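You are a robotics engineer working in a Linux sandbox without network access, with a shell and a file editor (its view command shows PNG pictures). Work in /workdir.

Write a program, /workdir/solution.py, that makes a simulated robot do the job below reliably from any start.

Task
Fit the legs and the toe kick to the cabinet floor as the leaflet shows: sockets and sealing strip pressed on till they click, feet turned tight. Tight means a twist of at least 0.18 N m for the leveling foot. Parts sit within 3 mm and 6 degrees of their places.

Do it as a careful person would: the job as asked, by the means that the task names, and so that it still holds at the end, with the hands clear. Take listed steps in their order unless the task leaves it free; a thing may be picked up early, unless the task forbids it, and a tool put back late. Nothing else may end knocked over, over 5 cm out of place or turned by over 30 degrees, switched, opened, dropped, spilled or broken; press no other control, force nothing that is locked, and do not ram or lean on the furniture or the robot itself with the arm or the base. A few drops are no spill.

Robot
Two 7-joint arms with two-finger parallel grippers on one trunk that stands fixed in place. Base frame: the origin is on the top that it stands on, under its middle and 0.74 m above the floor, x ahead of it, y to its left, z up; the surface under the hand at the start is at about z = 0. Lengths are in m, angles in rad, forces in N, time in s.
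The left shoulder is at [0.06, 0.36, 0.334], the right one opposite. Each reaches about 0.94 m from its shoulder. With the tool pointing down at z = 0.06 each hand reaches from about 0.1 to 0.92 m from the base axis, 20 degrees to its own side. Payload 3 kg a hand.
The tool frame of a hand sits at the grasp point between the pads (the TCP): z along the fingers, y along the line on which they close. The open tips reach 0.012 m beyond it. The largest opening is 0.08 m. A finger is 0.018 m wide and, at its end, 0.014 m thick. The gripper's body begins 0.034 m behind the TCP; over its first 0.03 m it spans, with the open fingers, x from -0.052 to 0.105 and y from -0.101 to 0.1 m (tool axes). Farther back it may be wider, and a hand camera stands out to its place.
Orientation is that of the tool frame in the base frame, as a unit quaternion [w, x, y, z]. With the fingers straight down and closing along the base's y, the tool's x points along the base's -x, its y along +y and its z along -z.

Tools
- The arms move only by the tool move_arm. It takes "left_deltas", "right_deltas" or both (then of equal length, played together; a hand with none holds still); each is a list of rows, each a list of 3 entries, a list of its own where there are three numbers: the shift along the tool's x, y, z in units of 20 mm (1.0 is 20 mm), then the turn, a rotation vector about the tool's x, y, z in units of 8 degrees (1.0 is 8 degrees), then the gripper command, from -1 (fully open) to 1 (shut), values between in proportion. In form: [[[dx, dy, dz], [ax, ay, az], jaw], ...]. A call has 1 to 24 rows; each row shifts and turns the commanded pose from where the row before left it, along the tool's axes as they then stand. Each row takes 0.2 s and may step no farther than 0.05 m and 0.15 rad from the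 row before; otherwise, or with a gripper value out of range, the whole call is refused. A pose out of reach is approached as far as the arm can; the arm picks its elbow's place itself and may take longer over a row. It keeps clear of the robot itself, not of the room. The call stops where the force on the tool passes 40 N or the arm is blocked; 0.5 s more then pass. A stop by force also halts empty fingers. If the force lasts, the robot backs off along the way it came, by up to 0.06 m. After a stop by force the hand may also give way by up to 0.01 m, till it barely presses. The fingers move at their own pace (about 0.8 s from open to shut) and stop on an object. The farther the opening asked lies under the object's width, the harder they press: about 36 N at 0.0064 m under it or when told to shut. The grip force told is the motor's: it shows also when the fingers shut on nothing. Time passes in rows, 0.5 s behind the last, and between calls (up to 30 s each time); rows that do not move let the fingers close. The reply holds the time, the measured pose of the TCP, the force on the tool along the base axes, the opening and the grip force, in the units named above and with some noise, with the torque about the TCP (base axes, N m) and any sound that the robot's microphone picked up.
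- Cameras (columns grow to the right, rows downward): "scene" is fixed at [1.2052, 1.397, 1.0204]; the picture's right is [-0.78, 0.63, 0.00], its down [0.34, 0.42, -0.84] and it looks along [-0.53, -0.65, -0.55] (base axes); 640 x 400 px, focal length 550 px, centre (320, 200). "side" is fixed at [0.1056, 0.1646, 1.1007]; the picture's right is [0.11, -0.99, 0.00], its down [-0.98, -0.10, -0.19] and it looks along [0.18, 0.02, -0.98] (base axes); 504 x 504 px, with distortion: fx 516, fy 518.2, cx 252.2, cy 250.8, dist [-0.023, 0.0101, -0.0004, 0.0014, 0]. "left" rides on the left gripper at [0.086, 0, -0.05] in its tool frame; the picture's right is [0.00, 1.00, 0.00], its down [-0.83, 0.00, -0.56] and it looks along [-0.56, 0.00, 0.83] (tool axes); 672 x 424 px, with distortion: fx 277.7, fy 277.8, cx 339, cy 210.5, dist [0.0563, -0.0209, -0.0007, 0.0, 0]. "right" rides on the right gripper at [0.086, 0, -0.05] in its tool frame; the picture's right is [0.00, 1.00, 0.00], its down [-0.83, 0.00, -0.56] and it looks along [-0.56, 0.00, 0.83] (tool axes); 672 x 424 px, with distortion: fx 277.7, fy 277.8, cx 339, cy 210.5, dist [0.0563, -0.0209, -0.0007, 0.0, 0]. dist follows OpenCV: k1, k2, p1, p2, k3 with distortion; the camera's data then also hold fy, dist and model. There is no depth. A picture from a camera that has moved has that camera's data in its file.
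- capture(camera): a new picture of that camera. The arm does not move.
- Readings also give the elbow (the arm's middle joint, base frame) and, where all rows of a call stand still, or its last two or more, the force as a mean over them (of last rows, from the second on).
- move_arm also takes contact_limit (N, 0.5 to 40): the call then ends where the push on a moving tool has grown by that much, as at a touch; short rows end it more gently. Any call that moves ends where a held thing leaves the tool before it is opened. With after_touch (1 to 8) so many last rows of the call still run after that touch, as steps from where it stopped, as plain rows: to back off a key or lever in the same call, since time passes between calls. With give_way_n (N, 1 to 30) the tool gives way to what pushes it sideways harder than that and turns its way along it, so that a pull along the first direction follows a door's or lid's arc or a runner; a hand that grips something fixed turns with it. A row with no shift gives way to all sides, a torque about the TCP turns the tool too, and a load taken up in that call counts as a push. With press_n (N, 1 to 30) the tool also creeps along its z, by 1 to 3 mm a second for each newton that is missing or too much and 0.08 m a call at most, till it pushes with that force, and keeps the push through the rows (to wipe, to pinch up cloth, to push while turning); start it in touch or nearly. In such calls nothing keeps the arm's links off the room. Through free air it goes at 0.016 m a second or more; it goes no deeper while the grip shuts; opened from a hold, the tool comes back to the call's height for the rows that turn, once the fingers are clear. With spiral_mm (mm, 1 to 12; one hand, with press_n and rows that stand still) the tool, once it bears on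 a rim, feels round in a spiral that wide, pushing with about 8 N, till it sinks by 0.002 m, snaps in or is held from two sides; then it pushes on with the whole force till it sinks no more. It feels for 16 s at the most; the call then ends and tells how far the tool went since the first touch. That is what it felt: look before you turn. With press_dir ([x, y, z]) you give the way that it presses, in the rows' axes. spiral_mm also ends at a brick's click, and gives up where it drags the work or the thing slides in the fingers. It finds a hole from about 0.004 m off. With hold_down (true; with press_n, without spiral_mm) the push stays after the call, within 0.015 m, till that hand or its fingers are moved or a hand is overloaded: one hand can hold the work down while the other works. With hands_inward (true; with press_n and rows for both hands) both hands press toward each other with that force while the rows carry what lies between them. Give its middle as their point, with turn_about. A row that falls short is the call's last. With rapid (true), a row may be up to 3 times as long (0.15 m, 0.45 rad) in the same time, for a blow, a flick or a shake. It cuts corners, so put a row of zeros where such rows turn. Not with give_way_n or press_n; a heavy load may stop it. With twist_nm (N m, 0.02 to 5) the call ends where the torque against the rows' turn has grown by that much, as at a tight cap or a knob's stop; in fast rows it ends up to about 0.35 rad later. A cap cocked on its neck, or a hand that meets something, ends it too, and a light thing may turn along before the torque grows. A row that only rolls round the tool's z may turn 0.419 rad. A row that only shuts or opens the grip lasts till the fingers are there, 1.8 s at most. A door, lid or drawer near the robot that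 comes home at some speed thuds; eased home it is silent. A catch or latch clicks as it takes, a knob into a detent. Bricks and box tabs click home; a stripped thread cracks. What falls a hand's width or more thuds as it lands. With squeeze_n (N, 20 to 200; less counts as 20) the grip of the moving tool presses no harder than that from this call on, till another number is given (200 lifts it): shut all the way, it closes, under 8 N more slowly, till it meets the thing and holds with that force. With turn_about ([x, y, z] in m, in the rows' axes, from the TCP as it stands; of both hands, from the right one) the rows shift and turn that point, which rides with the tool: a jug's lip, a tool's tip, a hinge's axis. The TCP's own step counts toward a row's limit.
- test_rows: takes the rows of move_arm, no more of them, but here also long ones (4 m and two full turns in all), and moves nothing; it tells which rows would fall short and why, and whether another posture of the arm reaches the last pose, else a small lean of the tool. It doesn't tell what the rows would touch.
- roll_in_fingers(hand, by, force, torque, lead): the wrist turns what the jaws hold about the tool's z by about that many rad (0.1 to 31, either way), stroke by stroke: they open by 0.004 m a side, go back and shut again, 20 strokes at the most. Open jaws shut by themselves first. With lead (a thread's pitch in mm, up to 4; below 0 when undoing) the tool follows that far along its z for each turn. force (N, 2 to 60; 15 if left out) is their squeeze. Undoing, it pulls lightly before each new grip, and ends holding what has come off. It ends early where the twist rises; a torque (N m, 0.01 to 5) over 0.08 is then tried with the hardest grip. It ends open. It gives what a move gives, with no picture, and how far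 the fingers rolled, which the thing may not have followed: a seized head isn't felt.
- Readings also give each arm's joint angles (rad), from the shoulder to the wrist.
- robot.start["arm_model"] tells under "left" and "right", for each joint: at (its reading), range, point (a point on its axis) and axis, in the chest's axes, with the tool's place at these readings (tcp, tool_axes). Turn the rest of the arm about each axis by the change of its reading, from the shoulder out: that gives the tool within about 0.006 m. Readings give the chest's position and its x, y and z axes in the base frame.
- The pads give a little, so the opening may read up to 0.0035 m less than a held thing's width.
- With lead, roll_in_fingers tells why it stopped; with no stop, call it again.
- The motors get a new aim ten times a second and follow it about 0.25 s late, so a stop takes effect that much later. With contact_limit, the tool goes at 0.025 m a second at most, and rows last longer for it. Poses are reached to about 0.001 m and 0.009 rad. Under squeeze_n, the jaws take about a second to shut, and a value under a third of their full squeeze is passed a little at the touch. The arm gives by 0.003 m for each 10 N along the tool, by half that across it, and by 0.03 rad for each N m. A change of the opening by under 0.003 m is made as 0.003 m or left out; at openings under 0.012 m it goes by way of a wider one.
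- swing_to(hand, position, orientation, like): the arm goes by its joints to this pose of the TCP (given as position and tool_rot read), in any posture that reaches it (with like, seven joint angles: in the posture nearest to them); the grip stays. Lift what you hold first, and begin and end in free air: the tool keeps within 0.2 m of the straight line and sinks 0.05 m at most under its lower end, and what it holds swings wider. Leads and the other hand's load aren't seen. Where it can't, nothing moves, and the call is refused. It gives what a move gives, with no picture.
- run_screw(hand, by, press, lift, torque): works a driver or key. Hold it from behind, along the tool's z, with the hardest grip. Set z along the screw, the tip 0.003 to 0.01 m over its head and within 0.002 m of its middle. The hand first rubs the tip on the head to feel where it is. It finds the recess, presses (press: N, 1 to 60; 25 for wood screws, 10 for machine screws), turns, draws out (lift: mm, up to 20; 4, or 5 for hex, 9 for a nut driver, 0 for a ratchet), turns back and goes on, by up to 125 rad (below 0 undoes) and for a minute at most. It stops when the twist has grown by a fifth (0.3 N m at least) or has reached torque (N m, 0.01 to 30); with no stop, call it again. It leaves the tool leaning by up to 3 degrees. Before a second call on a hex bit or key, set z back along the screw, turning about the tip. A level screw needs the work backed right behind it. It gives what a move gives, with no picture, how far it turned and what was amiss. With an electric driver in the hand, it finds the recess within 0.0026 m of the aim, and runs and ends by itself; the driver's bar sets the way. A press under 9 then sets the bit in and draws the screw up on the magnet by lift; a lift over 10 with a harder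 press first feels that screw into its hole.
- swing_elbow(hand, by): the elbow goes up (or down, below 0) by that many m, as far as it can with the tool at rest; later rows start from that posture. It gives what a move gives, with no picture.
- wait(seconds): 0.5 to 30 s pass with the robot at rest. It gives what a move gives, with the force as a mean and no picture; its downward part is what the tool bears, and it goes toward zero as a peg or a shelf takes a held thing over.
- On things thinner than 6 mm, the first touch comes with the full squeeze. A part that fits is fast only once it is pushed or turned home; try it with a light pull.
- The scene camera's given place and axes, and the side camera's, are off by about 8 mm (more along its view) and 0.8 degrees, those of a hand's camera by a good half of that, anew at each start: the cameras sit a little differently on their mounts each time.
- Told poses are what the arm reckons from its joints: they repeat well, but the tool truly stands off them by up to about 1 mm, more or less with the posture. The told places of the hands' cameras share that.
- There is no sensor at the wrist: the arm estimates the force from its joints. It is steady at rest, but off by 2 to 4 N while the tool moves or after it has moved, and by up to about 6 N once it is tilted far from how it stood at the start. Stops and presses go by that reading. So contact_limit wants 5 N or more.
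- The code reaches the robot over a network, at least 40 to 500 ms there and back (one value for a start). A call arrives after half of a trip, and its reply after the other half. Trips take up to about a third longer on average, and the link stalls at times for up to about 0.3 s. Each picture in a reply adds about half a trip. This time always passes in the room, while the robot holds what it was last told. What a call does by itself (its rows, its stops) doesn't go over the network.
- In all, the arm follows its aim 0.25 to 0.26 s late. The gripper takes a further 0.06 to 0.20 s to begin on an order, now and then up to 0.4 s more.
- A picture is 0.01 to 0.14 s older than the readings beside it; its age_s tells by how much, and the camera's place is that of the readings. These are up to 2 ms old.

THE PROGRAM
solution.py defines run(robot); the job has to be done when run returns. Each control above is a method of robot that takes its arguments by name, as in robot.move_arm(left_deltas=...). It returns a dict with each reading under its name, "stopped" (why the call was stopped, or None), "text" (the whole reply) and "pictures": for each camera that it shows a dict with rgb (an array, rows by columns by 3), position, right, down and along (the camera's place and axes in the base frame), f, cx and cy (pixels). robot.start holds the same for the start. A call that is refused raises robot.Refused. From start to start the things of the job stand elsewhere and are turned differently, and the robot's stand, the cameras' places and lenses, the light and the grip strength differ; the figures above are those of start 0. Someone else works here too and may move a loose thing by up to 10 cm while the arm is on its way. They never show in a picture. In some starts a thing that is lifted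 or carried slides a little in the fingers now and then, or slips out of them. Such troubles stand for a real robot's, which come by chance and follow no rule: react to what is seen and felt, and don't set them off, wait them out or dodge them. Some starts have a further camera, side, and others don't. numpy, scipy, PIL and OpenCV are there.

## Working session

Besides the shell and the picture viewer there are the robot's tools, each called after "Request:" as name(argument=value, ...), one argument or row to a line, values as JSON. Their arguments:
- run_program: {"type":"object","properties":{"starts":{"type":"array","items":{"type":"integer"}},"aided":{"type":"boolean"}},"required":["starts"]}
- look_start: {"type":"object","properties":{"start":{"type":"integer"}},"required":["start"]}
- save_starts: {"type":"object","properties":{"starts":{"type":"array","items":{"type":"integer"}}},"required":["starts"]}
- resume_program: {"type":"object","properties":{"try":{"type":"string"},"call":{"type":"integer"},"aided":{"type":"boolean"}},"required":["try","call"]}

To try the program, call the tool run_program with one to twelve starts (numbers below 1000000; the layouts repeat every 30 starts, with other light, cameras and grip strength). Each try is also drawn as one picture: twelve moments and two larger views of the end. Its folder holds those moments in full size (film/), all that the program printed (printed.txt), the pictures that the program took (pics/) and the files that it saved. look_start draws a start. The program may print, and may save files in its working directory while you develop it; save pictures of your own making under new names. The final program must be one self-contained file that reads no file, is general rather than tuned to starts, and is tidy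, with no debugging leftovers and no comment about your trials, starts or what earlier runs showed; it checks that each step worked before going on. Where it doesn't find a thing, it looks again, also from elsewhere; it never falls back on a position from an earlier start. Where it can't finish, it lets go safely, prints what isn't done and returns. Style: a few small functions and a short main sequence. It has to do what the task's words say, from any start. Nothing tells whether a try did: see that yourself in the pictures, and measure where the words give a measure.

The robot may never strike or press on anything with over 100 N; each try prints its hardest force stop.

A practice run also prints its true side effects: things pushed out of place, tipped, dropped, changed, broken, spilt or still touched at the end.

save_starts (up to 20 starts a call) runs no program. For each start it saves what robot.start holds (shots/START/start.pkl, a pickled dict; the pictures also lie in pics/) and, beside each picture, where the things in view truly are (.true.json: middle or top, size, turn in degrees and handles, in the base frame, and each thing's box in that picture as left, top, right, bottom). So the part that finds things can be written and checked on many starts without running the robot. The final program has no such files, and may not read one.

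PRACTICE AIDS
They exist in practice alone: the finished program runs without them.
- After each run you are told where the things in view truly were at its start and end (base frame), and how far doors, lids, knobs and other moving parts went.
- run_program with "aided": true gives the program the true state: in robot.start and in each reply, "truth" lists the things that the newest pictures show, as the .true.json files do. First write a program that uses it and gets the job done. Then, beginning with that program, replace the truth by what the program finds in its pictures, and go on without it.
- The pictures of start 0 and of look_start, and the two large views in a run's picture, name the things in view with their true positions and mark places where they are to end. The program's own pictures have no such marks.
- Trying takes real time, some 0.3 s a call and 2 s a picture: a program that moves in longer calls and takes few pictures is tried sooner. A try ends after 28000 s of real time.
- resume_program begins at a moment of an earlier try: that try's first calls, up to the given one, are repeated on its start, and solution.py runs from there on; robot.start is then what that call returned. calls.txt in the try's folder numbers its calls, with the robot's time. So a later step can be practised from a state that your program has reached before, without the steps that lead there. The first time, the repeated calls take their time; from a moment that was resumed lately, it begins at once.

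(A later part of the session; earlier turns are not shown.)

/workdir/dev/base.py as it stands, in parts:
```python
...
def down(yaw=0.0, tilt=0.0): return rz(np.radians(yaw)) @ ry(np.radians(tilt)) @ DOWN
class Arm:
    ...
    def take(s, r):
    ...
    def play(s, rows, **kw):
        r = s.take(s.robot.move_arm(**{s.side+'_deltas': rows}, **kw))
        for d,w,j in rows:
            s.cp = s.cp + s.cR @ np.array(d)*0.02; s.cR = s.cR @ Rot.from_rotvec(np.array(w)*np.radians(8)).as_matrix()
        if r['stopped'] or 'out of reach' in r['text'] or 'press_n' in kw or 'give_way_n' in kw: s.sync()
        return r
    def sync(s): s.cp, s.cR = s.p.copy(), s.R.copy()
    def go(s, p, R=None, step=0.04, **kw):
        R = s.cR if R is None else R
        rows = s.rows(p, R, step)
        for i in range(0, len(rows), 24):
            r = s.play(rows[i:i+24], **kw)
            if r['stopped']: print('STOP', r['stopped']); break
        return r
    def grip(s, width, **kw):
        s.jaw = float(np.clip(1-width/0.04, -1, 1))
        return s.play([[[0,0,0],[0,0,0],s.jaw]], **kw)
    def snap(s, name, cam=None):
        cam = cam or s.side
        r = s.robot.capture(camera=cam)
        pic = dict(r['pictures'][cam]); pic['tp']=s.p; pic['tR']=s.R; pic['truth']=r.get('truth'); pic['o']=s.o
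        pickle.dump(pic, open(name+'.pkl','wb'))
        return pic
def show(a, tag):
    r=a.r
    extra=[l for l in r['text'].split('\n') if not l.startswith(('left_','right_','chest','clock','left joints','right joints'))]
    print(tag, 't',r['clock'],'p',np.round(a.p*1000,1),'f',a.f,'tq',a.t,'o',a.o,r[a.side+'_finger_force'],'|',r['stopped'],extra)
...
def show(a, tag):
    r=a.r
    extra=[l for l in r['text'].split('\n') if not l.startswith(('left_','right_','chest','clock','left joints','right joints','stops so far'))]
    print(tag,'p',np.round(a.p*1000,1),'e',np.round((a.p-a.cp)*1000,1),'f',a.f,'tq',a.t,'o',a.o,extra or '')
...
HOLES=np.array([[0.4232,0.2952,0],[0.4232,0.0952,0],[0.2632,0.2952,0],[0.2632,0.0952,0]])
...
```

```bash
cd /workdir; ls; ls dev runs; cat dev/base.py; cat dev/e9.py
```

```text
dev
pics
runs
shots
solution.py
start0
tools_truth.py
dev:
base.py
cal0.pkl
e1.py
e2.py
e3.py
e4.py
e5.py
e6.py
e7.py
e8.py
e9.py
geo.py
kin.py
mont.py
t1.py
t2.py
t3.py
t4.py
t5.py
t6.py
t7.py

runs:
003_start0
004_start0
005_start0
006_start0
007_start0
008_start0
009_start0
010_start0
011_start0
012_start0
013_start0
014_start0
import numpy as np, cv2, pickle, math, os
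from scipy.spatial.transform import Rotation as Rot
DOWN = np.diag([-1.0, 1.0, -1.0])
def rz(a): return Rot.from_rotvec([0,0,a]).as_matrix()
def ry(a): return Rot.from_rotvec([0,a,0]).as_matrix()
def rx(a): return Rot.from_rotvec([a,0,0]).as_matrix()
def down(yaw=0.0, tilt=0.0): return rz(np.radians(yaw)) @ ry(np.radians(tilt)) @ DOWN
class Arm:
    def __init__(s, robot, side):
        s.robot, s.side, s.jaw = robot, side, -1.0
        s.take(robot.start); s.cp, s.cR = s.p.copy(), s.R.copy()
    def take(s, r):
        s.r = r
        s.p = np.array(r[s.side+'_position'], float)
        q = r[s.side+'_tool_rot']
        s.R = Rot.from_quat([q[1],q[2],q[3],q[0]]).as_matrix()
        s.f = np.array(r[s.side+'_contact_force'], float)
        s.t = np.array(r[s.side+'_torque'], float)
        s.o = r[s.side+'_opening']
        return r
    def rows(s, p, R, step=0.04, turn=0.13, p0=None, R0=None):
        p0 = s.cp if p0 is None else p0; R0 = s.cR if R0 is None else R0
        w = Rot.from_matrix(R0.T @ R).as_rotvec(); d = np.asarray(p)-p0
        n = max(1, math.ceil(np.linalg.norm(d)/step), math.ceil(np.linalg.norm(w)/turn))
        return [[((R0 @ Rot.from_rotvec(w*i/n).as_matrix()).T @ d/n/0.02).tolist(), (w/n/np.radians(8)).tolist(), s.jaw] for i in range(n)]
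    def play(s, rows, **kw):
        r = s.take(s.robot.move_arm(**{s.side+'_deltas': rows}, **kw))
        for d,w,j in rows:
            s.cp = s.cp + s.cR @ np.array(d)*0.02; s.cR = s.cR @ Rot.from_rotvec(np.array(w)*np.radians(8)).as_matrix()
        if r['stopped'] or 'out of reach' in r['text'] or 'press_n' in kw or 'give_way_n' in kw: s.sync()
        return r
    def sync(s): s.cp, s.cR = s.p.copy(), s.R.copy()
    def go(s, p, R=None, step=0.04, **kw):
        R = s.cR if R is None else R
        rows = s.rows(p, R, step)
        for i in range(0, len(rows), 24):
            r = s.play(rows[i:i+24], **kw)
            if r['stopped']: print('STOP', r['stopped']); break
        return r
    def grip(s, width, **kw):
        s.jaw = float(np.clip(1-width/0.04, -1, 1))
        return s.play([[[0,0,0],[0,0,0],s.jaw]], **kw)
    def snap(s, name, cam=None):
        cam = cam or s.side
        r = s.robot.capture(camera=cam)
        pic = dict(r['pictures'][cam]); pic['tp']=s.p; pic['tR']=s.R; pic['truth']=r.get('truth'); pic['o']=s.o
        pickle.dump(pic, open(name+'.pkl','wb'))
        return pic
def show(a, tag):
    r=a.r
    extra=[l for l in r['text'].split('\n') if not l.startswith(('left_','right_','chest','clock','left joints','right joints'))]
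    print(tag, 't',r['clock'],'p',np.round(a.p*1000,1),'f',a.f,'tq',a.t,'o',a.o,r[a.side+'_finger_force'],'|',r['stopped'],extra)
def truth(a,name):
    r=a.robot.capture(camera='scene')
    print('   ',[(t['centre'],t['yaw'],t['tilt'],t['foot_top_z']) for t in r['truth'] if t['name']==name])
def fine(a,p,R,n=2):
    for i in range(n):
        a.go(p,R)
        if np.linalg.norm(a.p-p)<0.0003: break
def show(a, tag):
    r=a.r
    extra=[l for l in r['text'].split('\n') if not l.startswith(('left_','right_','chest','clock','left joints','right joints','stops so far'))]
    print(tag,'p',np.round(a.p*1000,1),'e',np.round((a.p-a.cp)*1000,1),'f',a.f,'tq',a.t,'o',a.o,extra or '')
def things(a,name,cam='left'):
    r=a.robot.capture(camera=cam)
    return [t for t in r['truth'] if t['name']==name]
def truth(a,name,near=None):
    l=things(a,name)
    if near is not None: l=sorted(l,key=lambda t:np.linalg.norm(np.array(t['centre'])[:2]-near[:2]))[:1]
    print('   ',name,[(t['centre'],t['yaw'],t['tilt'],t['foot_top_z']) for t in l])
def travel(a,p,R,h=0.17):
    a.go([*a.cp[:2],max(h,a.cp[2])]); a.go([p[0],p[1],h],R); a.go(p,R)
    if np.linalg.norm(a.p-a.cp)>0.002: show(a,'SHORT'); print(a.r['left_joint angles'])
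HOLES=np.array([[0.4232,0.2952,0],[0.4232,0.0952,0],[0.2632,0.2952,0],[0.2632,0.0952,0]])
Zv=np.array([0,0,1.])

def travel(a,p,R,h=0.17):
    a.go([*a.cp[:2],max(h,a.cp[2])]); a.go([p[0],p[1],h],R); a.go(p,R)
    if np.linalg.norm(a.p-p)>0.0012:
        show(a,'SHORT'); a.sync(); a.go(p,R); show(a,'  again')
    print('   q',a.r[a.side+'_joint angles'])
def travel(a,p,R,h=0.17):
    a.go([*a.cp[:2],max(h,a.cp[2])]); a.go([p[0],p[1],h],R); a.go(p,R)
    a.play([[[0,0,0],[0,0,0],a.jaw]])
    if np.linalg.norm(a.p-p)>0.0012:
        print('   resync',np.round((a.p-p)*1000,1)); a.sync(); a.go(p,R)
def cam_at(a, c, yaw, tilt):
    R = down(yaw, tilt)
    return a.go(np.array(c) - R @ np.array([0.086,0,-0.05]), R)
def run(robot):
    L, R = Arm(robot,'left'), Arm(robot,'right')
    R.grip(0.064); off=np.array([0.0003,0.0012,0])
    h=HOLES[1]+off
    p=np.array([0.409,-0.06,0.038])+off; D=down(-90)
    R.go([0.4,-0.2,0.25],D)
    travel(R,p+0.06*Zv,D); R.snap('foot_pick'); R.go(p,step=0.01,contact_limit=8); show(R,'at'); R.grip(0); show(R,'grip'); R.go(p+0.03*Zv,step=0.005)
    D=down(0)
    travel(R,h+0.15*Zv,D); R.snap('foot_over'); truth(R,'leveling foot',h); print(R.r['right_joint angles'])
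    L.go([0.42,0.50,0.25],down(-90)); cam_at(L,[0.343,0.42,0.17],-80,-30); L.snap('foot_side')
    for z in (134,130,126,122,118,115,112):
        R.go(h+z/1000*Zv,step=0.003); show(R,'f%d'%z)
        if R.f[2]>8: break
    truth(R,'leveling foot',h); 
    for k in range(3):
        r=R.take(robot.roll_in_fingers(hand='right',by=4.0,force=15,torque=0.25,lead=2.0)); R.sync(); show(R,'roll'); truth(R,'leveling foot',h)
    L.snap('foot_side3')
```

```bash
cd /workdir; cat dev/geo.py; cat dev/t2.py; cat dev/kin.py; cat dev/mont.py; ls runs/014_start0; tail -30 runs/014_start0/calls.txt; cat runs/014_start0/printed.txt
```

```text
import numpy as np, cv2, pickle
from scipy.spatial.transform import Rotation as Rot
from scipy.optimize import least_squares
from scipy.ndimage import map_coordinates, gaussian_filter
def load(f): return pickle.load(open(f,'rb'))
def pose(pic, c=np.zeros(6)):
    R=np.array([pic['right'],pic['down'],pic['along']]).T
    R=Rot.from_matrix(R).as_matrix()
    return np.array(pic['position'])+R@c[:3], R@Rot.from_rotvec(c[3:]).as_matrix()
def K(pic): return np.array([[pic['f'],0,pic['cx']],[0,pic.get('fy',pic['f']),pic['cy']],[0,0,1.]])
def proj(pic,P,c=np.zeros(6)):
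    p,R=pose(pic,c); q=(np.asarray(P,float)-p)@R
    x,y=q[...,0]/q[...,2],q[...,1]/q[...,2]; k1,k2,p1,p2,k3=pic.get('dist',np.zeros(5)); r2=x*x+y*y
    g=1+k1*r2+k2*r2**2+k3*r2**3
    return np.stack([pic['f']*(x*g+2*p1*x*y+p2*(r2+2*x*x))+pic['cx'],pic.get('fy',pic['f'])*(y*g+p1*(r2+2*y*y)+2*p2*x*y)+pic['cy']],-1)
def ray(pic,uv,c=np.zeros(6)):
    p,R=pose(pic,c); n=cv2.undistortPoints(np.array(uv,float).reshape(-1,1,2),K(pic),np.array(pic.get('dist',np.zeros(5)),float)).reshape(-1,2)
    return p,np.c_[n,np.ones(len(n))]@R.T
def plane(pic,origin,u,v,w,h,res,c=np.zeros(6)):
    a,b=np.meshgrid(np.arange(int(round(w/res)))*res,np.arange(int(round(h/res)))*res)
    uv=proj(pic,np.array(origin)+a[...,None]*np.array(u)+b[...,None]*np.array(v),c).astype(np.float32)
    return cv2.remap(pic['rgb'],uv[...,0],uv[...,1],cv2.INTER_CUBIC)
def gray(pic):
    if 'g' not in pic: pic['g']=gaussian_filter(pic['rgb'].astype(np.float32).mean(2),0.6)
    return pic['g']
def edges(pic,P,N,pol,c,rng):
    uv=proj(pic,P,c); T=np.cross([0,0,1],N) if N.shape[-1]==3 else None
    t=proj(pic,P+1e-4*T,c)-uv; n=np.stack([-t[:,1],t[:,0]],-1); n/=np.linalg.norm(n,axis=1)[:,None]
    n*=np.sign(((proj(pic,P+1e-4*N,c)-uv)*n).sum(1))[:,None]
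    s=np.arange(-rng,rng+.01,.25); q=uv[:,None]+s[:,None]*n[:,None]
    v=map_coordinates(gray(pic),[q[...,1],q[...,0]],order=3,mode='nearest')
    g=np.gradient(v,axis=1)*4; g=g*pol if pol else abs(g)
    k=np.clip(g.argmax(1),1,len(s)-2); i=np.arange(len(k)); a,b,d=g[i,k-1],g[i,k],g[i,k+1]
    off=s[k]+.25*np.clip((a-d)/(2*(a-2*b+d)-1e-9),-1,1)
    return uv+off[:,None]*n,n,b
def circ(r,n=24):
    a=np.arange(n)*2*np.pi/n; N=np.c_[np.cos(a),np.sin(a),0*a]; return N*r,N
def gridview(pic,c,origin,u,v,w,h,res,step=0.01,gamma=0.7):
    im=plane(pic,origin,u,v,w,h,res,c); im=np.ascontiguousarray((255*(im/255.)**gamma).astype(np.uint8))
    o=np.array(origin,float); a0=o@np.array(u); b0=o@np.array(v)
    for a in np.arange(np.ceil(a0/step-1e-6)*step,a0+w,step):
        x=int(round((a-a0)/res)); cv2.putText(im,'%d'%round(abs(a)*1000),(x+2,10),0,0.35,(255,255,0),1)
        for b in np.arange(np.ceil(b0/step-1e-6)*step,b0+h,step):
            y=int(round((b-b0)/res)); cv2.drawMarker(im,(x,y),(255,0,0),cv2.MARKER_CROSS,5,1)
    for b in np.arange(np.ceil(b0/step-1e-6)*step,b0+h,step):
        y=int(round((b-b0)/res)); cv2.putText(im,'%d'%round(abs(b)*1000),(0,y-2),0,0.35,(0,255,255),1)
    return im
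def sheet(ims,cols,out='/tmp/a.png'):
    h=max(i.shape[0] for i in ims)+4; w=max(i.shape[1] for i in ims)+4
    M=np.zeros((h*((len(ims)+cols-1)//cols),w*cols,3),np.uint8)
    for k,i in enumerate(ims): M[h*(k//cols):h*(k//cols)+i.shape[0],w*(k%cols):w*(k%cols)+i.shape[1]]=i
    cv2.imwrite(out,M[:,:,::-1])
from geo import *
import sys
pic=load('../runs/005_start0/left0.pkl')
im=plane(pic,[0.2,0.0,0.018],[0,1,0],[1,0,0],0.4,0.35,0.001).mean(2)
m=(im<0.55*np.median(im)).astype(np.uint8); n,l,st,ce=cv2.connectedComponentsWithStats(m)
H=np.array([[0.2+ce[i][1]/1000,ce[i][0]/1000,0.018] for i in range(n) if 100<st[i][4]<260 and abs(st[i][2]-st[i][3])<3]); print(H)
cal={}
for s in ('left','right'):
    pics=[load(f'../runs/005_start0/{s}{i}.pkl') for i in range(9)]
    x=np.r_[np.zeros(6),H[:,:2].ravel(),0.018,0.0075]
    for rng in (9,5,3,2):
        obs=[]
        for i,pic in enumerate(pics):
            for k in range(4):
                P,N=circ(x[15]); h=np.r_[x[6+2*k:8+2*k],x[14]]
                u=proj(pic,h,x[:6])
                if not(10<u[0]<660 and 10<u[1]<290): continue
                q,n,b=edges(pic,P+h,N,1,x[:6],rng); obs.append((i,k,q,n,N))
        def res(x):
            return np.concatenate([((proj(pics[i],N*x[15]+np.r_[x[6+2*k:8+2*k],x[14]],x[:6])-q)*n).sum(1) for i,k,q,n,N in obs])
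        sol=least_squares(res,x,loss='soft_l1',f_scale=0.3,x_scale=1e-3); x=sol.x
    print(s,np.round(x*1000,2),'rms',np.sqrt(np.mean(sol.fun**2)),len(obs))
    r=sol.fun.reshape(len(obs),-1)
    for i in range(9): print(i,[np.round(2*(r[j][:,None]*o[3]).mean(0),2).tolist() for j,o in enumerate(obs) if o[0]==i])
    cal[s]=x[:6]
pickle.dump(cal,open('cal0.pkl','wb'))
import numpy as np, pickle
from scipy.spatial.transform import Rotation as Rot
from scipy.optimize import least_squares
S=pickle.load(open('/workdir/shots/0/start.pkl','rb'))
def fk(side,q,pts=False):
    m=S['arm_model'][side]; R=np.eye(3); t=np.zeros(3); P=[]
    for a,p,d in zip(m['axis'],m['point'],np.array(q)-m['at']):
        a=np.array(a); p=np.array(p); P.append(R@p+t+[0,0,0.334]); Q=Rot.from_rotvec(a/np.linalg.norm(a)*d).as_matrix()
        t=t+R@(p-Q@p); R=R@Q
    out=R@m['tcp']+t+[0,0,0.334], R@np.array(m['tool_axes']).T
    return (*out,np.array(P)) if pts else out
def ik(side,p,R,q0,w=1e-3):
    rg=np.array(S['arm_model'][side]['range'])
    def f(q):
        a,B=fk(side,q); return np.r_[a-p,0.2*Rot.from_matrix(B@R.T).as_rotvec(),w*(q-q0)]
    s=least_squares(f,np.clip(q0,rg[:,0]+1e-3,rg[:,1]-1e-3),bounds=rg.T); return s.x,np.linalg.norm(s.fun[:6])
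def margin(side,q):
    rg=np.array(S['arm_model'][side]['range']); return np.minimum(q-rg[:,0],rg[:,1]-q)
import sys,pickle,numpy as np,cv2
def load(f):
    if f.endswith('.pkl'): return pickle.load(open(f,'rb'))['rgb']
    return cv2.imread(f)[:,:,::-1]
if __name__=='__main__':
    out,cols,sc=sys.argv[1],int(sys.argv[2]),float(sys.argv[3])
    ims=[]
    for f in sys.argv[4:]:
        crop=None
        if ':' in f: f,c=f.split(':'); crop=list(map(int,c.split(',')))
        im=load(f)
        if crop: im=im[crop[1]:crop[3],crop[0]:crop[2]]
        g=float(__import__('os').environ.get('G',1))
        im=(255*(im/255.)**g).astype(np.uint8)
        im=cv2.resize(im,None,fx=sc,fy=sc,interpolation=cv2.INTER_CUBIC if sc>1 else cv2.INTER_AREA)
        im=np.ascontiguousarray(im); cv2.putText(im,f.split('/')[-1][:-4],(3,14),0,0.5,(255,255,0),1); ims.append(im)
    h=max(i.shape[0] for i in ims); w=max(i.shape[1] for i in ims)
    M=np.zeros((h*((len(ims)+cols-1)//cols),w*cols,3),np.uint8)
    for k,i in enumerate(ims): M[h*(k//cols):h*(k//cols)+i.shape[0],w*(k%cols):w*(k%cols)+i.shape[1]]=i
    cv2.imwrite(out,M[:,:,::-1])
calls.txt
film
film.png
foot_over.pkl
foot_pick.pkl
foot_side.pkl
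foot_side3.pkl
pics
printed.txt
solution.py
216 324.7 s move_arm
217 326.9 s move_arm
218 328.1 s move_arm
219 329.2 s move_arm
220 329.6 s capture
221 333.0 s move_arm
222 335.0 s move_arm
223 337.2 s move_arm
224 338.6 s move_arm
225 342.3 s move_arm
226 343.4 s move_arm
227 344.4 s move_arm
228 345.5 s move_arm
229 345.8 s capture
230 346.3 s capture
231 349.9 s move_arm
232 352.1 s move_arm
233 352.4 s capture
234 354.6 s move_arm
235 355.9 s move_arm
236 357.1 s move_arm
237 358.4 s move_arm
238 358.7 s capture
239 376.7 s roll_in_fingers
240 377.0 s capture
241 406.3 s roll_in_fingers
242 406.6 s capture
243 429.1 s roll_in_fingers
244 429.4 s capture
245 429.9 s capture
at p [409.1 -58.8  37.8] e [-0.2  0.  -0.2] f [-0.9 -0.4  2.2] tq [-0.07 -0.2  -0.12] o 0.064 
grip p [409.  -59.   37.5] e [-0.3 -0.2 -0.5] f [-0.8 -0.4  2.3] tq [-0.06 -0.18 -0.11] o 0.0528 
   resync [-0.8 -0.8 -0.7]
    leveling foot [([0.424, 0.096, 0.134], 90.0, 0, [0.116, 0.153])]
[-1.47, -0.504, 2.344, 2.072, 0.518, 0.771, 0.546]
f134 p [424.4  96.7 134.3] e [0.9 0.3 0.3] f [-2.4 -0.2 -0.8] tq [-0.01 -0.08  0.2 ] o 0.0528 
f130 p [424.   96.6 129.9] e [ 0.5  0.2 -0.1] f [-2.5 -0.7  0.2] tq [ 0.16 -0.14  0.13] o 0.0528 
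f126 p [423.6  96.5 127.6] e [0.1 0.1 1.6] f [-0.9 -0.8  4.3] tq [-0.2   0.17  0.13] o 0.0528 
f122 p [423.9  96.6 127.4] e [0.4 0.2 5.4] f [-1.9 -2.2 12.9] tq [-0.32  0.25  0.12] o 0.0528 
    leveling foot [([0.424, 0.096, 0.111], 90.0, 1, [0.092, 0.13])]
roll p [424.6  95.2 126.7] e [0. 0. 0.] f [-0.4 -0.2  0. ] tq [-0.12  0.18 -0.07] o 0.0673 ['fingers rolled: 3.997', 'strokes: 2']
    leveling foot [([0.423, 0.095, 0.111], -139.0, 0, [0.092, 0.13])]
roll p [423.7  95.4 126.8] e [0. 0. 0.] f [-0.7  0.4  0.1] tq [-0.24 -0.07  0.  ] o 0.0682 ['fingers rolled: 3.997', 'strokes: 3']
    leveling foot [([0.423, 0.095, 0.111], -8.0, 0, [0.092, 0.13])]
roll p [423.6  95.7 126. ] e [0. 0. 0.] f [0.4 2.1 0.5] tq [-0.11  0.14  0.03] o 0.0671 ['fingers rolled: 3.997', 'strokes: 3']
    leveling foot [([0.423, 0.095, 0.111], 122.0, 0, [0.092, 0.13])]
```

```bash
cd /workdir/dev; G=0.7 python3 mont.py /tmp/a.png 2 1.3 ../runs/014_start0/foot_pick.pkl ../runs/014_start0/foot_over.pkl ../runs/014_start0/foot_side.pkl ../runs/014_start0/foot_side3.pkl; cat ../runs/014_start0/calls.txt | head -5; ls ../start0 ../start0/pics; cat ../start0/pics/000_side.json | head -50
```

```text
1 4.4 s move_arm
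2 5.8 s move_arm
3 7.0 s move_arm
4 9.6 s move_arm
5 10.9 s move_arm
../start0:
pics

../start0/pics:
000_left.json
000_left.png
000_right.json
000_right.png
000_scene.json
000_scene.png
000_side.json
000_side.png
{"position": [0.1056, 0.1646, 1.1007], "right": [0.1063, -0.9943, 0.0], "down": [-0.9771, -0.1045, -0.1853], "along": [0.1842, 0.0197, -0.9827], "f": 516.0, "cx": 252.2, "cy": 250.8, "fy": 518.2, "dist": [-0.023, 0.0101, -0.0004, 0.0014, 0], "model": "radial", "age_s": 0.029}
```

View /tmp/a.png

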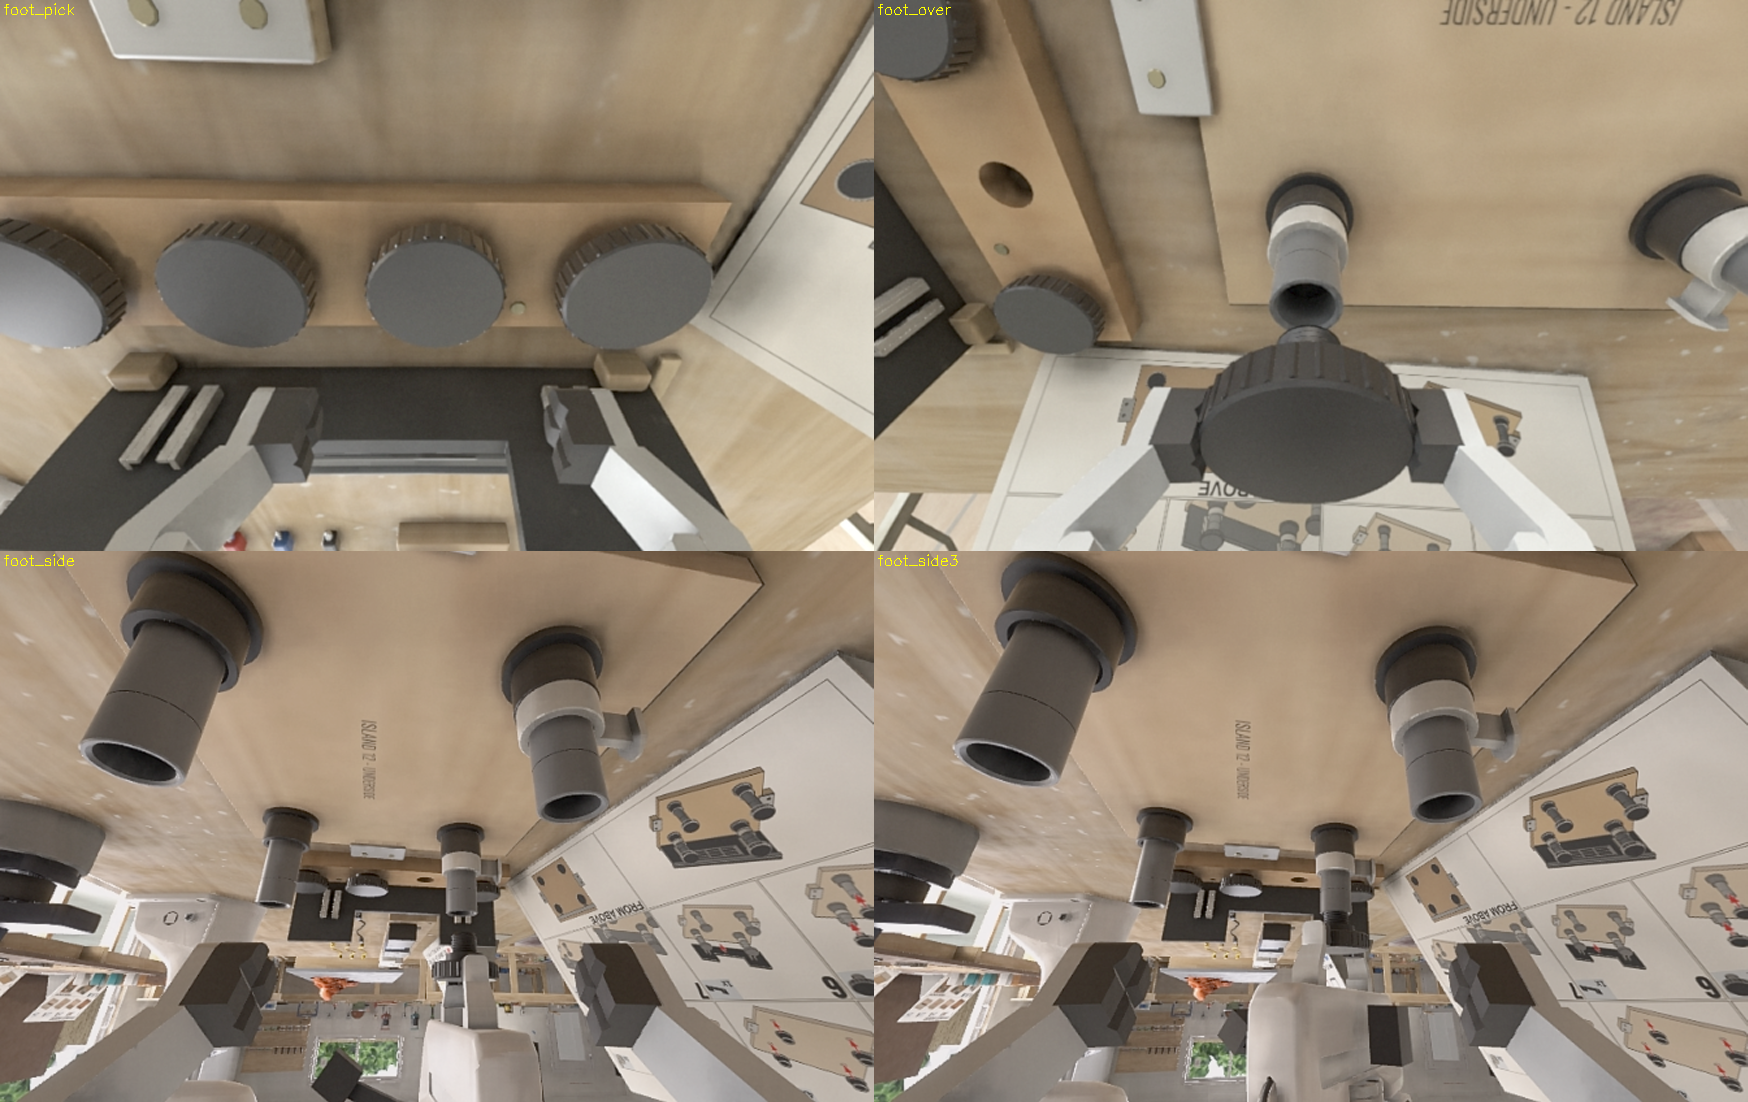

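View /workdir/start0/pics/000_side.png

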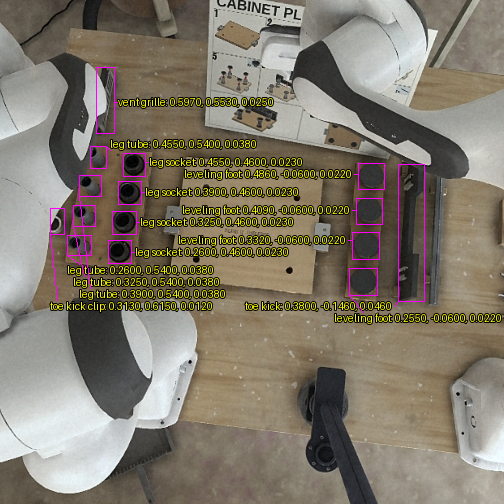

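```bash
cd /workdir/dev; cat > e10.py <<'EOF'
def st(R,h):
    r=R.robot.capture(camera='left')
    out=[]
    for n in ('leveling foot','leg tube','toe kick clip','leg socket'):
        l=sorted([t for t in r['truth'] if t['name']==n],key=lambda t:np.linalg.norm(np.array(t['centre'])[:2]-h[:2]))[:1]
        out+=[(n[-4:],t['yaw'],t['tilt'],t['foot_top_z']) for t in l]
    print('    ',out)
def run(robot):
    L, R = Arm(robot,'left'), Arm(robot,'right')
    R.take(robot.wait(seconds=0.5)); R.sync(); R.jaw=1.0
    h=HOLES[1]; st(R,h)
    print(R.r['text'])
    for sg in (1,1,-1,-1,-1,1,1,1):
        R.play([[[0,0,0],[0,0,sg*1.5],1.0]]*5,press_n=10); show(R,'roll%d'%sg); st(R,h)
EOF
sed -i 's/^        s.take(robot.start); s.cp/        s.take(robot.start if side+"_position" in robot.start else robot.wait(seconds=0.5)); s.cp/' base.py
cat base.py e10.py > ../solution.py
```

```text
(no output)
```

Request:
resume_program(
  try="014_start0",
  call=237,
  aided=true,
)

```text
start 0: the program ran to its end; ended at 379 s after 18 calls; force stops 0; side effects: plinth foot2 is still touched; picture: runs/015_start0/film.png
truly, at the start (base frame, m): leg tube middle [0.26, 0.54, 0.038], turned 0.0 degrees; leg tube middle [0.325, 0.54, 0.038], turned 0.0 degrees; leg tube middle [0.39, 0.54, 0.038], turned 0.0 degrees; leg tube middle [0.455, 0.54, 0.038], turned 0.0 degrees; toe kick clip middle [0.313, 0.615, 0.012], turned -90.0 degrees; toe kick clip middle [0.437, 0.611, 0.012], turned -78.0 degrees; toe kick middle [0.38, -0.146, 0.046], turned -180.0 degrees; vent grille middle [0.597, 0.553, 0.025], turned 0.0 degrees; leg socket middle [0.26, 0.46, 0.023], turned 0.0 degrees; leveling foot middle [0.255, -0.06, 0.022], turned 0.0 degrees; leg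 socket middle [0.325, 0.46, 0.023], turned 0.0 degrees; leveling foot middle [0.332, -0.06, 0.022], turned 0.0 degrees; leg socket middle [0.39, 0.46, 0.023], turned 0.0 degrees; leveling foot middle [0.409, -0.06, 0.022], turned 0.0 degrees; leg socket middle [0.455, 0.46, 0.023], turned 0.0 degrees; leveling foot middle [0.486, -0.06, 0.022], turned 0.0 degrees
truly, at the end (base frame, m): leg tube middle [0.263, 0.095, 0.061], turned 0.0 degrees; leg tube middle [0.263, 0.295, 0.061], turned 0.0 degrees; leg tube middle [0.424, 0.096, 0.06], turned -10.0 degrees; leg tube middle [0.423, 0.295, 0.061], turned 0.0 degrees; toe kick clip middle [0.433, 0.096, 0.057], turned -90.0 degrees; toe kick clip middle [0.432, 0.296, 0.057], turned -90.0 degrees; toe kick middle [0.38, -0.146, 0.046], turned -180.0 degrees; vent grille middle [0.597, 0.553, 0.025], turned 0.0 degrees; leg socket middle [0.263, 0.095, 0.026], turned -60.0 degrees; leveling foot middle [0.255, -0.06, 0.022], turned 0.0 degrees; leg socket middle [0.263, 0.295, 0.026], turned -59.0 degrees; leveling foot middle [0.332, -0.06, 0.022], turned 0.0 degrees; leg socket middle [0.423, 0.095, 0.026], turned -59.0 degrees; leveling foot middle [0.424, 0.096, 0.11], turned -15.0 degrees; leg socket middle [0.423, 0.295, 0.026], turned -59.0 degrees; leveling foot middle [0.486, -0.06, 0.022], turned 0.0 degrees
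, -0.003]
right_contact_force: [-1.7, -2.1, 13.0]
right_mean force: [-1.79, -2.12, 12.96]
right_torque: [-0.33, 0.23, 0.12]
right_opening: 0.0528
right_finger_force: 35.8
right_joint angles: [-1.494, -0.557, 2.375, 2.063, 0.569, 0.747, 0.515]
right_elbow: [0.1011, -0.1389, 0.571]
chest position: [0.0001, 0.0, 0.334]
chest axes: [[1.0, 0.0, 0.0002], [0.0, 1.0, 0.0], [-0.0002, 0.0, 1.0]]
stops so far: 2, the hardest at 40 N
roll1 p [423.9  96.8 126.7] e [0. 0. 0.] f [-4.2 -4.   7.8] tq [-0.41  0.15  0.01] o 0.0528 
     [('foot', 30.0, 0, [0.092, 0.129]), ('tube', -3.0, 0, [0.023, 0.098]), ('clip', -91.0, 0, [0.045, 0.068]), ('cket', -60.0, 0, [0.006, 0.045])]
roll1 p [424.1  96.9 126.2] e [0. 0. 0.] f [-1.4 -2.5  9.7] tq [ 0.03  0.08 -0.03] o 0.0528 ["right hand out of reach, approached as far as the arm can: row 4 (row 4: the arm would meet the robot's body; short by 0.0 m and 0.035 rad)"]
     [('foot', -15.0, 0, [0.091, 0.129]), ('tube', -10.0, 1, [0.023, 0.098]), ('clip', -91.0, 0, [0.045, 0.068]), ('cket', -60.0, 0, [0.006, 0.045])]
roll-1 p [423.4  97.1 127. ] e [0. 0. 0.] f [-3.7 -3.1 10.6] tq [0.01 0.14 0.04] o 0.0528 
     [('foot', 44.0, 1, [0.092, 0.13]), ('tube', -5.0, 1, [0.023, 0.098]), ('clip', -90.0, 0, [0.045, 0.068]), ('cket', -60.0, 0, [0.006, 0.045])]
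roll-1 p [423.8  96.8 127.5] e [0. 0. 0.] f [-1.4 -2.6 11.8] tq [-0.33  0.1   0.09] o 0.0528 
     [('foot', 105.0, 1, [0.093, 0.13]), ('tube', -2.0, 1, [0.023, 0.098]), ('clip', -89.0, 1, [0.045, 0.068]), ('cket', -59.0, 0, [0.006, 0.045])]
roll-1 p [424.3  97.3 127.7] e [0. 0. 0.] f [-1.8 -0.8  8.4] tq [-0.22  0.16 -0.04] o 0.0528 
     [('foot', 164.0, 1, [0.092, 0.131]), ('tube', 2.0, 1, [0.022, 0.098]), ('clip', -89.0, 0, [0.045, 0.068]), ('cket', -59.0, 0, [0.006, 0.045])]
roll1 p [424.2  96.8 127.2] e [0. 0. 0.] f [-1.2 -3.   9.2] tq [-0.06 -0.08  0.03] o 0.0528 
     [('foot', 105.0, 1, [0.092, 0.13]), ('tube', -4.0, 1, [0.022, 0.098]), ('clip', -90.0, 0, [0.045, 0.068]), ('cket', -59.0, 0, [0.006, 0.045])]
roll1 p [424.   96.3 126.1] e [0. 0. 0.] f [-2.8 -4.1 10.3] tq [-0.39 -0.15 -0.1 ] o 0.0528 
     [('foot', 45.0, 1, [0.091, 0.129]), ('tube', -7.0, 1, [0.023, 0.098]), ('clip', -90.0, 0, [0.045, 0.068]), ('cket', -59.0, 0, [0.006, 0.045])]
roll1 p [424.3  97.4 125.5] e [0. 0. 0.] f [-3.  -2.8  9.3] tq [-0.18  0.09 -0.08] o 0.0528 
     [('foot', -15.0, 1, [0.091, 0.129]), ('tube', -10.0, 1, [0.023, 0.098]), ('clip', -90.0, 0, [0.045, 0.068]), ('cket', -59.0, 0, [0.006, 0.045])]
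```

```bash
cd /workdir/dev; cat > e11.py <<'EOF'
def st(R,h):
    r=R.robot.capture(camera='left')
    out=[]
    for n in ('leveling foot','leg tube','toe kick clip','leg socket'):
        l=sorted([t for t in r['truth'] if t['name']==n],key=lambda t:np.linalg.norm(np.array(t['centre'])[:2]-h[:2]))[:1]
        out+=[(n[-4:],t['yaw'],t['tilt'],t['foot_top_z']) for t in l]
    print('    ',out)
def run(robot):
    L, R = Arm(robot,'left'), Arm(robot,'right')
    R.take(robot.wait(seconds=0.5)); R.sync(); R.jaw=1.0
    h=HOLES[1]; st(R,h); xy=R.p[:2].copy()-0.0003
    for k in range(14):
        R.grip(0.064); R.go([*xy,R.p[2]],down(45)); R.go([*xy,R.cp[2]],down(130)); R.grip(0)
        r=R.play([[[0,0,0],[0,0,1.5],1.0]]*14,press_n=10,twist_nm=0.5); show(R,'roll'); print(r['stopped']); st(R,h)
        if r['stopped']: break
    L.snap('side')
EOF
cat base.py e11.py > ../solution.py
```

```text
(no output)
```

Request:
resume_program(
  try="014_start0",
  call=237,
  aided=true,
)

```text
start 0: the program ran to its end; ended at 570 s after 87 calls; force stops 0; side effects: plinth foot2 is still touched; picture: runs/016_start0/film.png
truly, at the start (base frame, m): leg tube middle [0.26, 0.54, 0.038], turned 0.0 degrees; leg tube middle [0.325, 0.54, 0.038], turned 0.0 degrees; leg tube middle [0.39, 0.54, 0.038], turned 0.0 degrees; leg tube middle [0.455, 0.54, 0.038], turned 0.0 degrees; toe kick clip middle [0.313, 0.615, 0.012], turned -90.0 degrees; toe kick clip middle [0.437, 0.611, 0.012], turned -78.0 degrees; toe kick middle [0.38, -0.146, 0.046], turned -180.0 degrees; vent grille middle [0.597, 0.553, 0.025], turned 0.0 degrees; leg socket middle [0.26, 0.46, 0.023], turned 0.0 degrees; leveling foot middle [0.255, -0.06, 0.022], turned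 0.0 degrees; leg socket middle [0.325, 0.46, 0.023], turned 0.0 degrees; leveling foot middle [0.332, -0.06, 0.022], turned 0.0 degrees; leg socket middle [0.39, 0.46, 0.023], turned 0.0 degrees; leveling foot middle [0.409, -0.06, 0.022], turned 0.0 degrees; leg socket middle [0.455, 0.46, 0.023], turned 0.0 degrees; leveling foot middle [0.486, -0.06, 0.022], turned 0.0 degrees
truly, at the end (base frame, m): leg tube middle [0.263, 0.095, 0.061], turned 0.0 degrees; leg tube middle [0.263, 0.295, 0.061], turned 0.0 degrees; leg tube middle [0.422, 0.097, 0.061], turned 161.0 degrees; leg tube middle [0.423, 0.295, 0.061], turned 0.0 degrees; toe kick clip middle [0.432, 0.097, 0.057], turned -91.0 degrees; toe kick clip middle [0.432, 0.296, 0.057], turned -90.0 degrees; toe kick middle [0.38, -0.146, 0.046], turned -180.0 degrees; vent grille middle [0.597, 0.553, 0.025], turned 0.0 degrees; leg socket middle [0.263, 0.095, 0.026], turned -60.0 degrees; leveling foot middle [0.255, -0.06, 0.022], turned 0.0 degrees; leg socket middle [0.263, 0.295, 0.026], turned -59.0 degrees; leveling foot middle [0.332, -0.06, 0.022], turned 0.0 degrees; leg socket middle [0.423, 0.096, 0.026], turned -62.0 degrees; leveling foot middle [0.42, 0.099, 0.103], turned 145.0 degrees; leg socket middle [0.423, 0.295, 0.026], turned -59.0 degrees; leveling foot middle [0.486, -0.06, 0.022], turned 0.0 degrees
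 [0.006, 0.046])]
roll p [424.5  96.2  92. ] e [0. 0. 0.] f [ -4.3 -10.6   8.2] tq [-0.5   0.07 -0.07] o 0.0293 
None
     [('foot', -27.0, 1, [0.085, 0.123]), ('tube', -150.0, 1, [0.023, 0.098]), ('clip', -92.0, 1, [0.045, 0.068]), ('cket', -62.0, 1, [0.006, 0.046])]
roll p [424.   95.4  87.9] e [0. 0. 0.] f [ -0.8 -12.3  10.4] tq [-0.58  0.25  0.22] o 0.0295 
None
     [('foot', 174.0, 2, [0.083, 0.122]), ('tube', 140.0, 2, [0.023, 0.098]), ('clip', -94.0, 1, [0.045, 0.069]), ('cket', -63.0, 1, [0.006, 0.046])]
roll p [423.9  96.7  89.9] e [0. 0. 0.] f [ -0.6 -13.4   9.1] tq [-0.55  0.28  0.08] o 0.0295 
None
     [('foot', 133.0, 4, [0.083, 0.125]), ('tube', 79.0, 5, [0.022, 0.1]), ('clip', -93.0, 3, [0.045, 0.07]), ('cket', -63.0, 3, [0.006, 0.047])]
roll p [423.8  97.1  88.9] e [0. 0. 0.] f [ -0.1 -13.3   9.2] tq [-0.55  0.23  0.1 ] o 0.03 
None
     [('foot', 72.0, 3, [0.083, 0.124]), ('tube', 33.0, 3, [0.023, 0.099]), ('clip', -93.0, 2, [0.045, 0.07]), ('cket', -64.0, 2, [0.006, 0.047])]
roll p [423.7  96.4  88.8] e [0. 0. 0.] f [ -2.9 -11.9  10.6] tq [-0.46  0.21  0.01] o 0.0296 
None
     [('foot', 37.0, 3, [0.083, 0.123]), ('tube', -18.0, 3, [0.022, 0.099]), ('clip', -94.0, 1, [0.045, 0.069]), ('cket', -64.0, 1, [0.006, 0.046])]
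roll p [423.7  96.3  89.3] e [0. 0. 0.] f [ -1.7 -12.3  11. ] tq [-0.64  0.19  0.02] o 0.03 
None
     [('foot', -15.0, 4, [0.083, 0.124]), ('tube', -65.0, 4, [0.022, 0.1]), ('clip', -95.0, 2, [0.045, 0.07]), ('cket', -64.0, 2, [0.006, 0.047])]
roll p [424.3  96.3  88.6] e [0. 0. 0.] f [-1.  -9.7  9.7] tq [-0.54  0.02  0.17] o 0.0298 
None
     [('foot', -65.0, 3, [0.083, 0.124]), ('tube', -99.0, 3, [0.022, 0.099]), ('clip', -95.0, 2, [0.045, 0.07]), ('cket', -65.0, 2, [0.006, 0.046])]
roll p [423.7  96.6  88.9] e [0. 0. 0.] f [ -0.7 -11.8   7.9] tq [-0.41  0.34 -0.03] o 0.0296 
None
     [('foot', -113.0, 3, [0.083, 0.124]), ('tube', -158.0, 3, [0.022, 0.1]), ('clip', -95.0, 2, [0.045, 0.069]), ('cket', -65.0, 2, [0.006, 0.046])]
roll p [424.2  96.1  87.5] e [0. 0. 0.] f [  0.  -12.   11.5] tq [-0.59  0.15 -0.28] o 0.0296 
None
     [('foot', -165.0, 2, [0.083, 0.122]), ('tube', -153.0, 2, [0.022, 0.099]), ('clip', -93.0, 1, [0.045, 0.069]), ('cket', -63.0, 1, [0.006, 0.046])]
roll p [423.6  96.6  88. ] e [0. 0. 0.] f [ -2.1 -11.9  11.5] tq [-0.64  0.03  0.12] o 0.03 
None
     [('foot', 145.0, 3, [0.083, 0.123]), ('tube', 161.0, 3, [0.022, 0.099]), ('clip', -91.0, 2, [0.045, 0.069]), ('cket', -62.0, 2, [0.006, 0.046])]
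```

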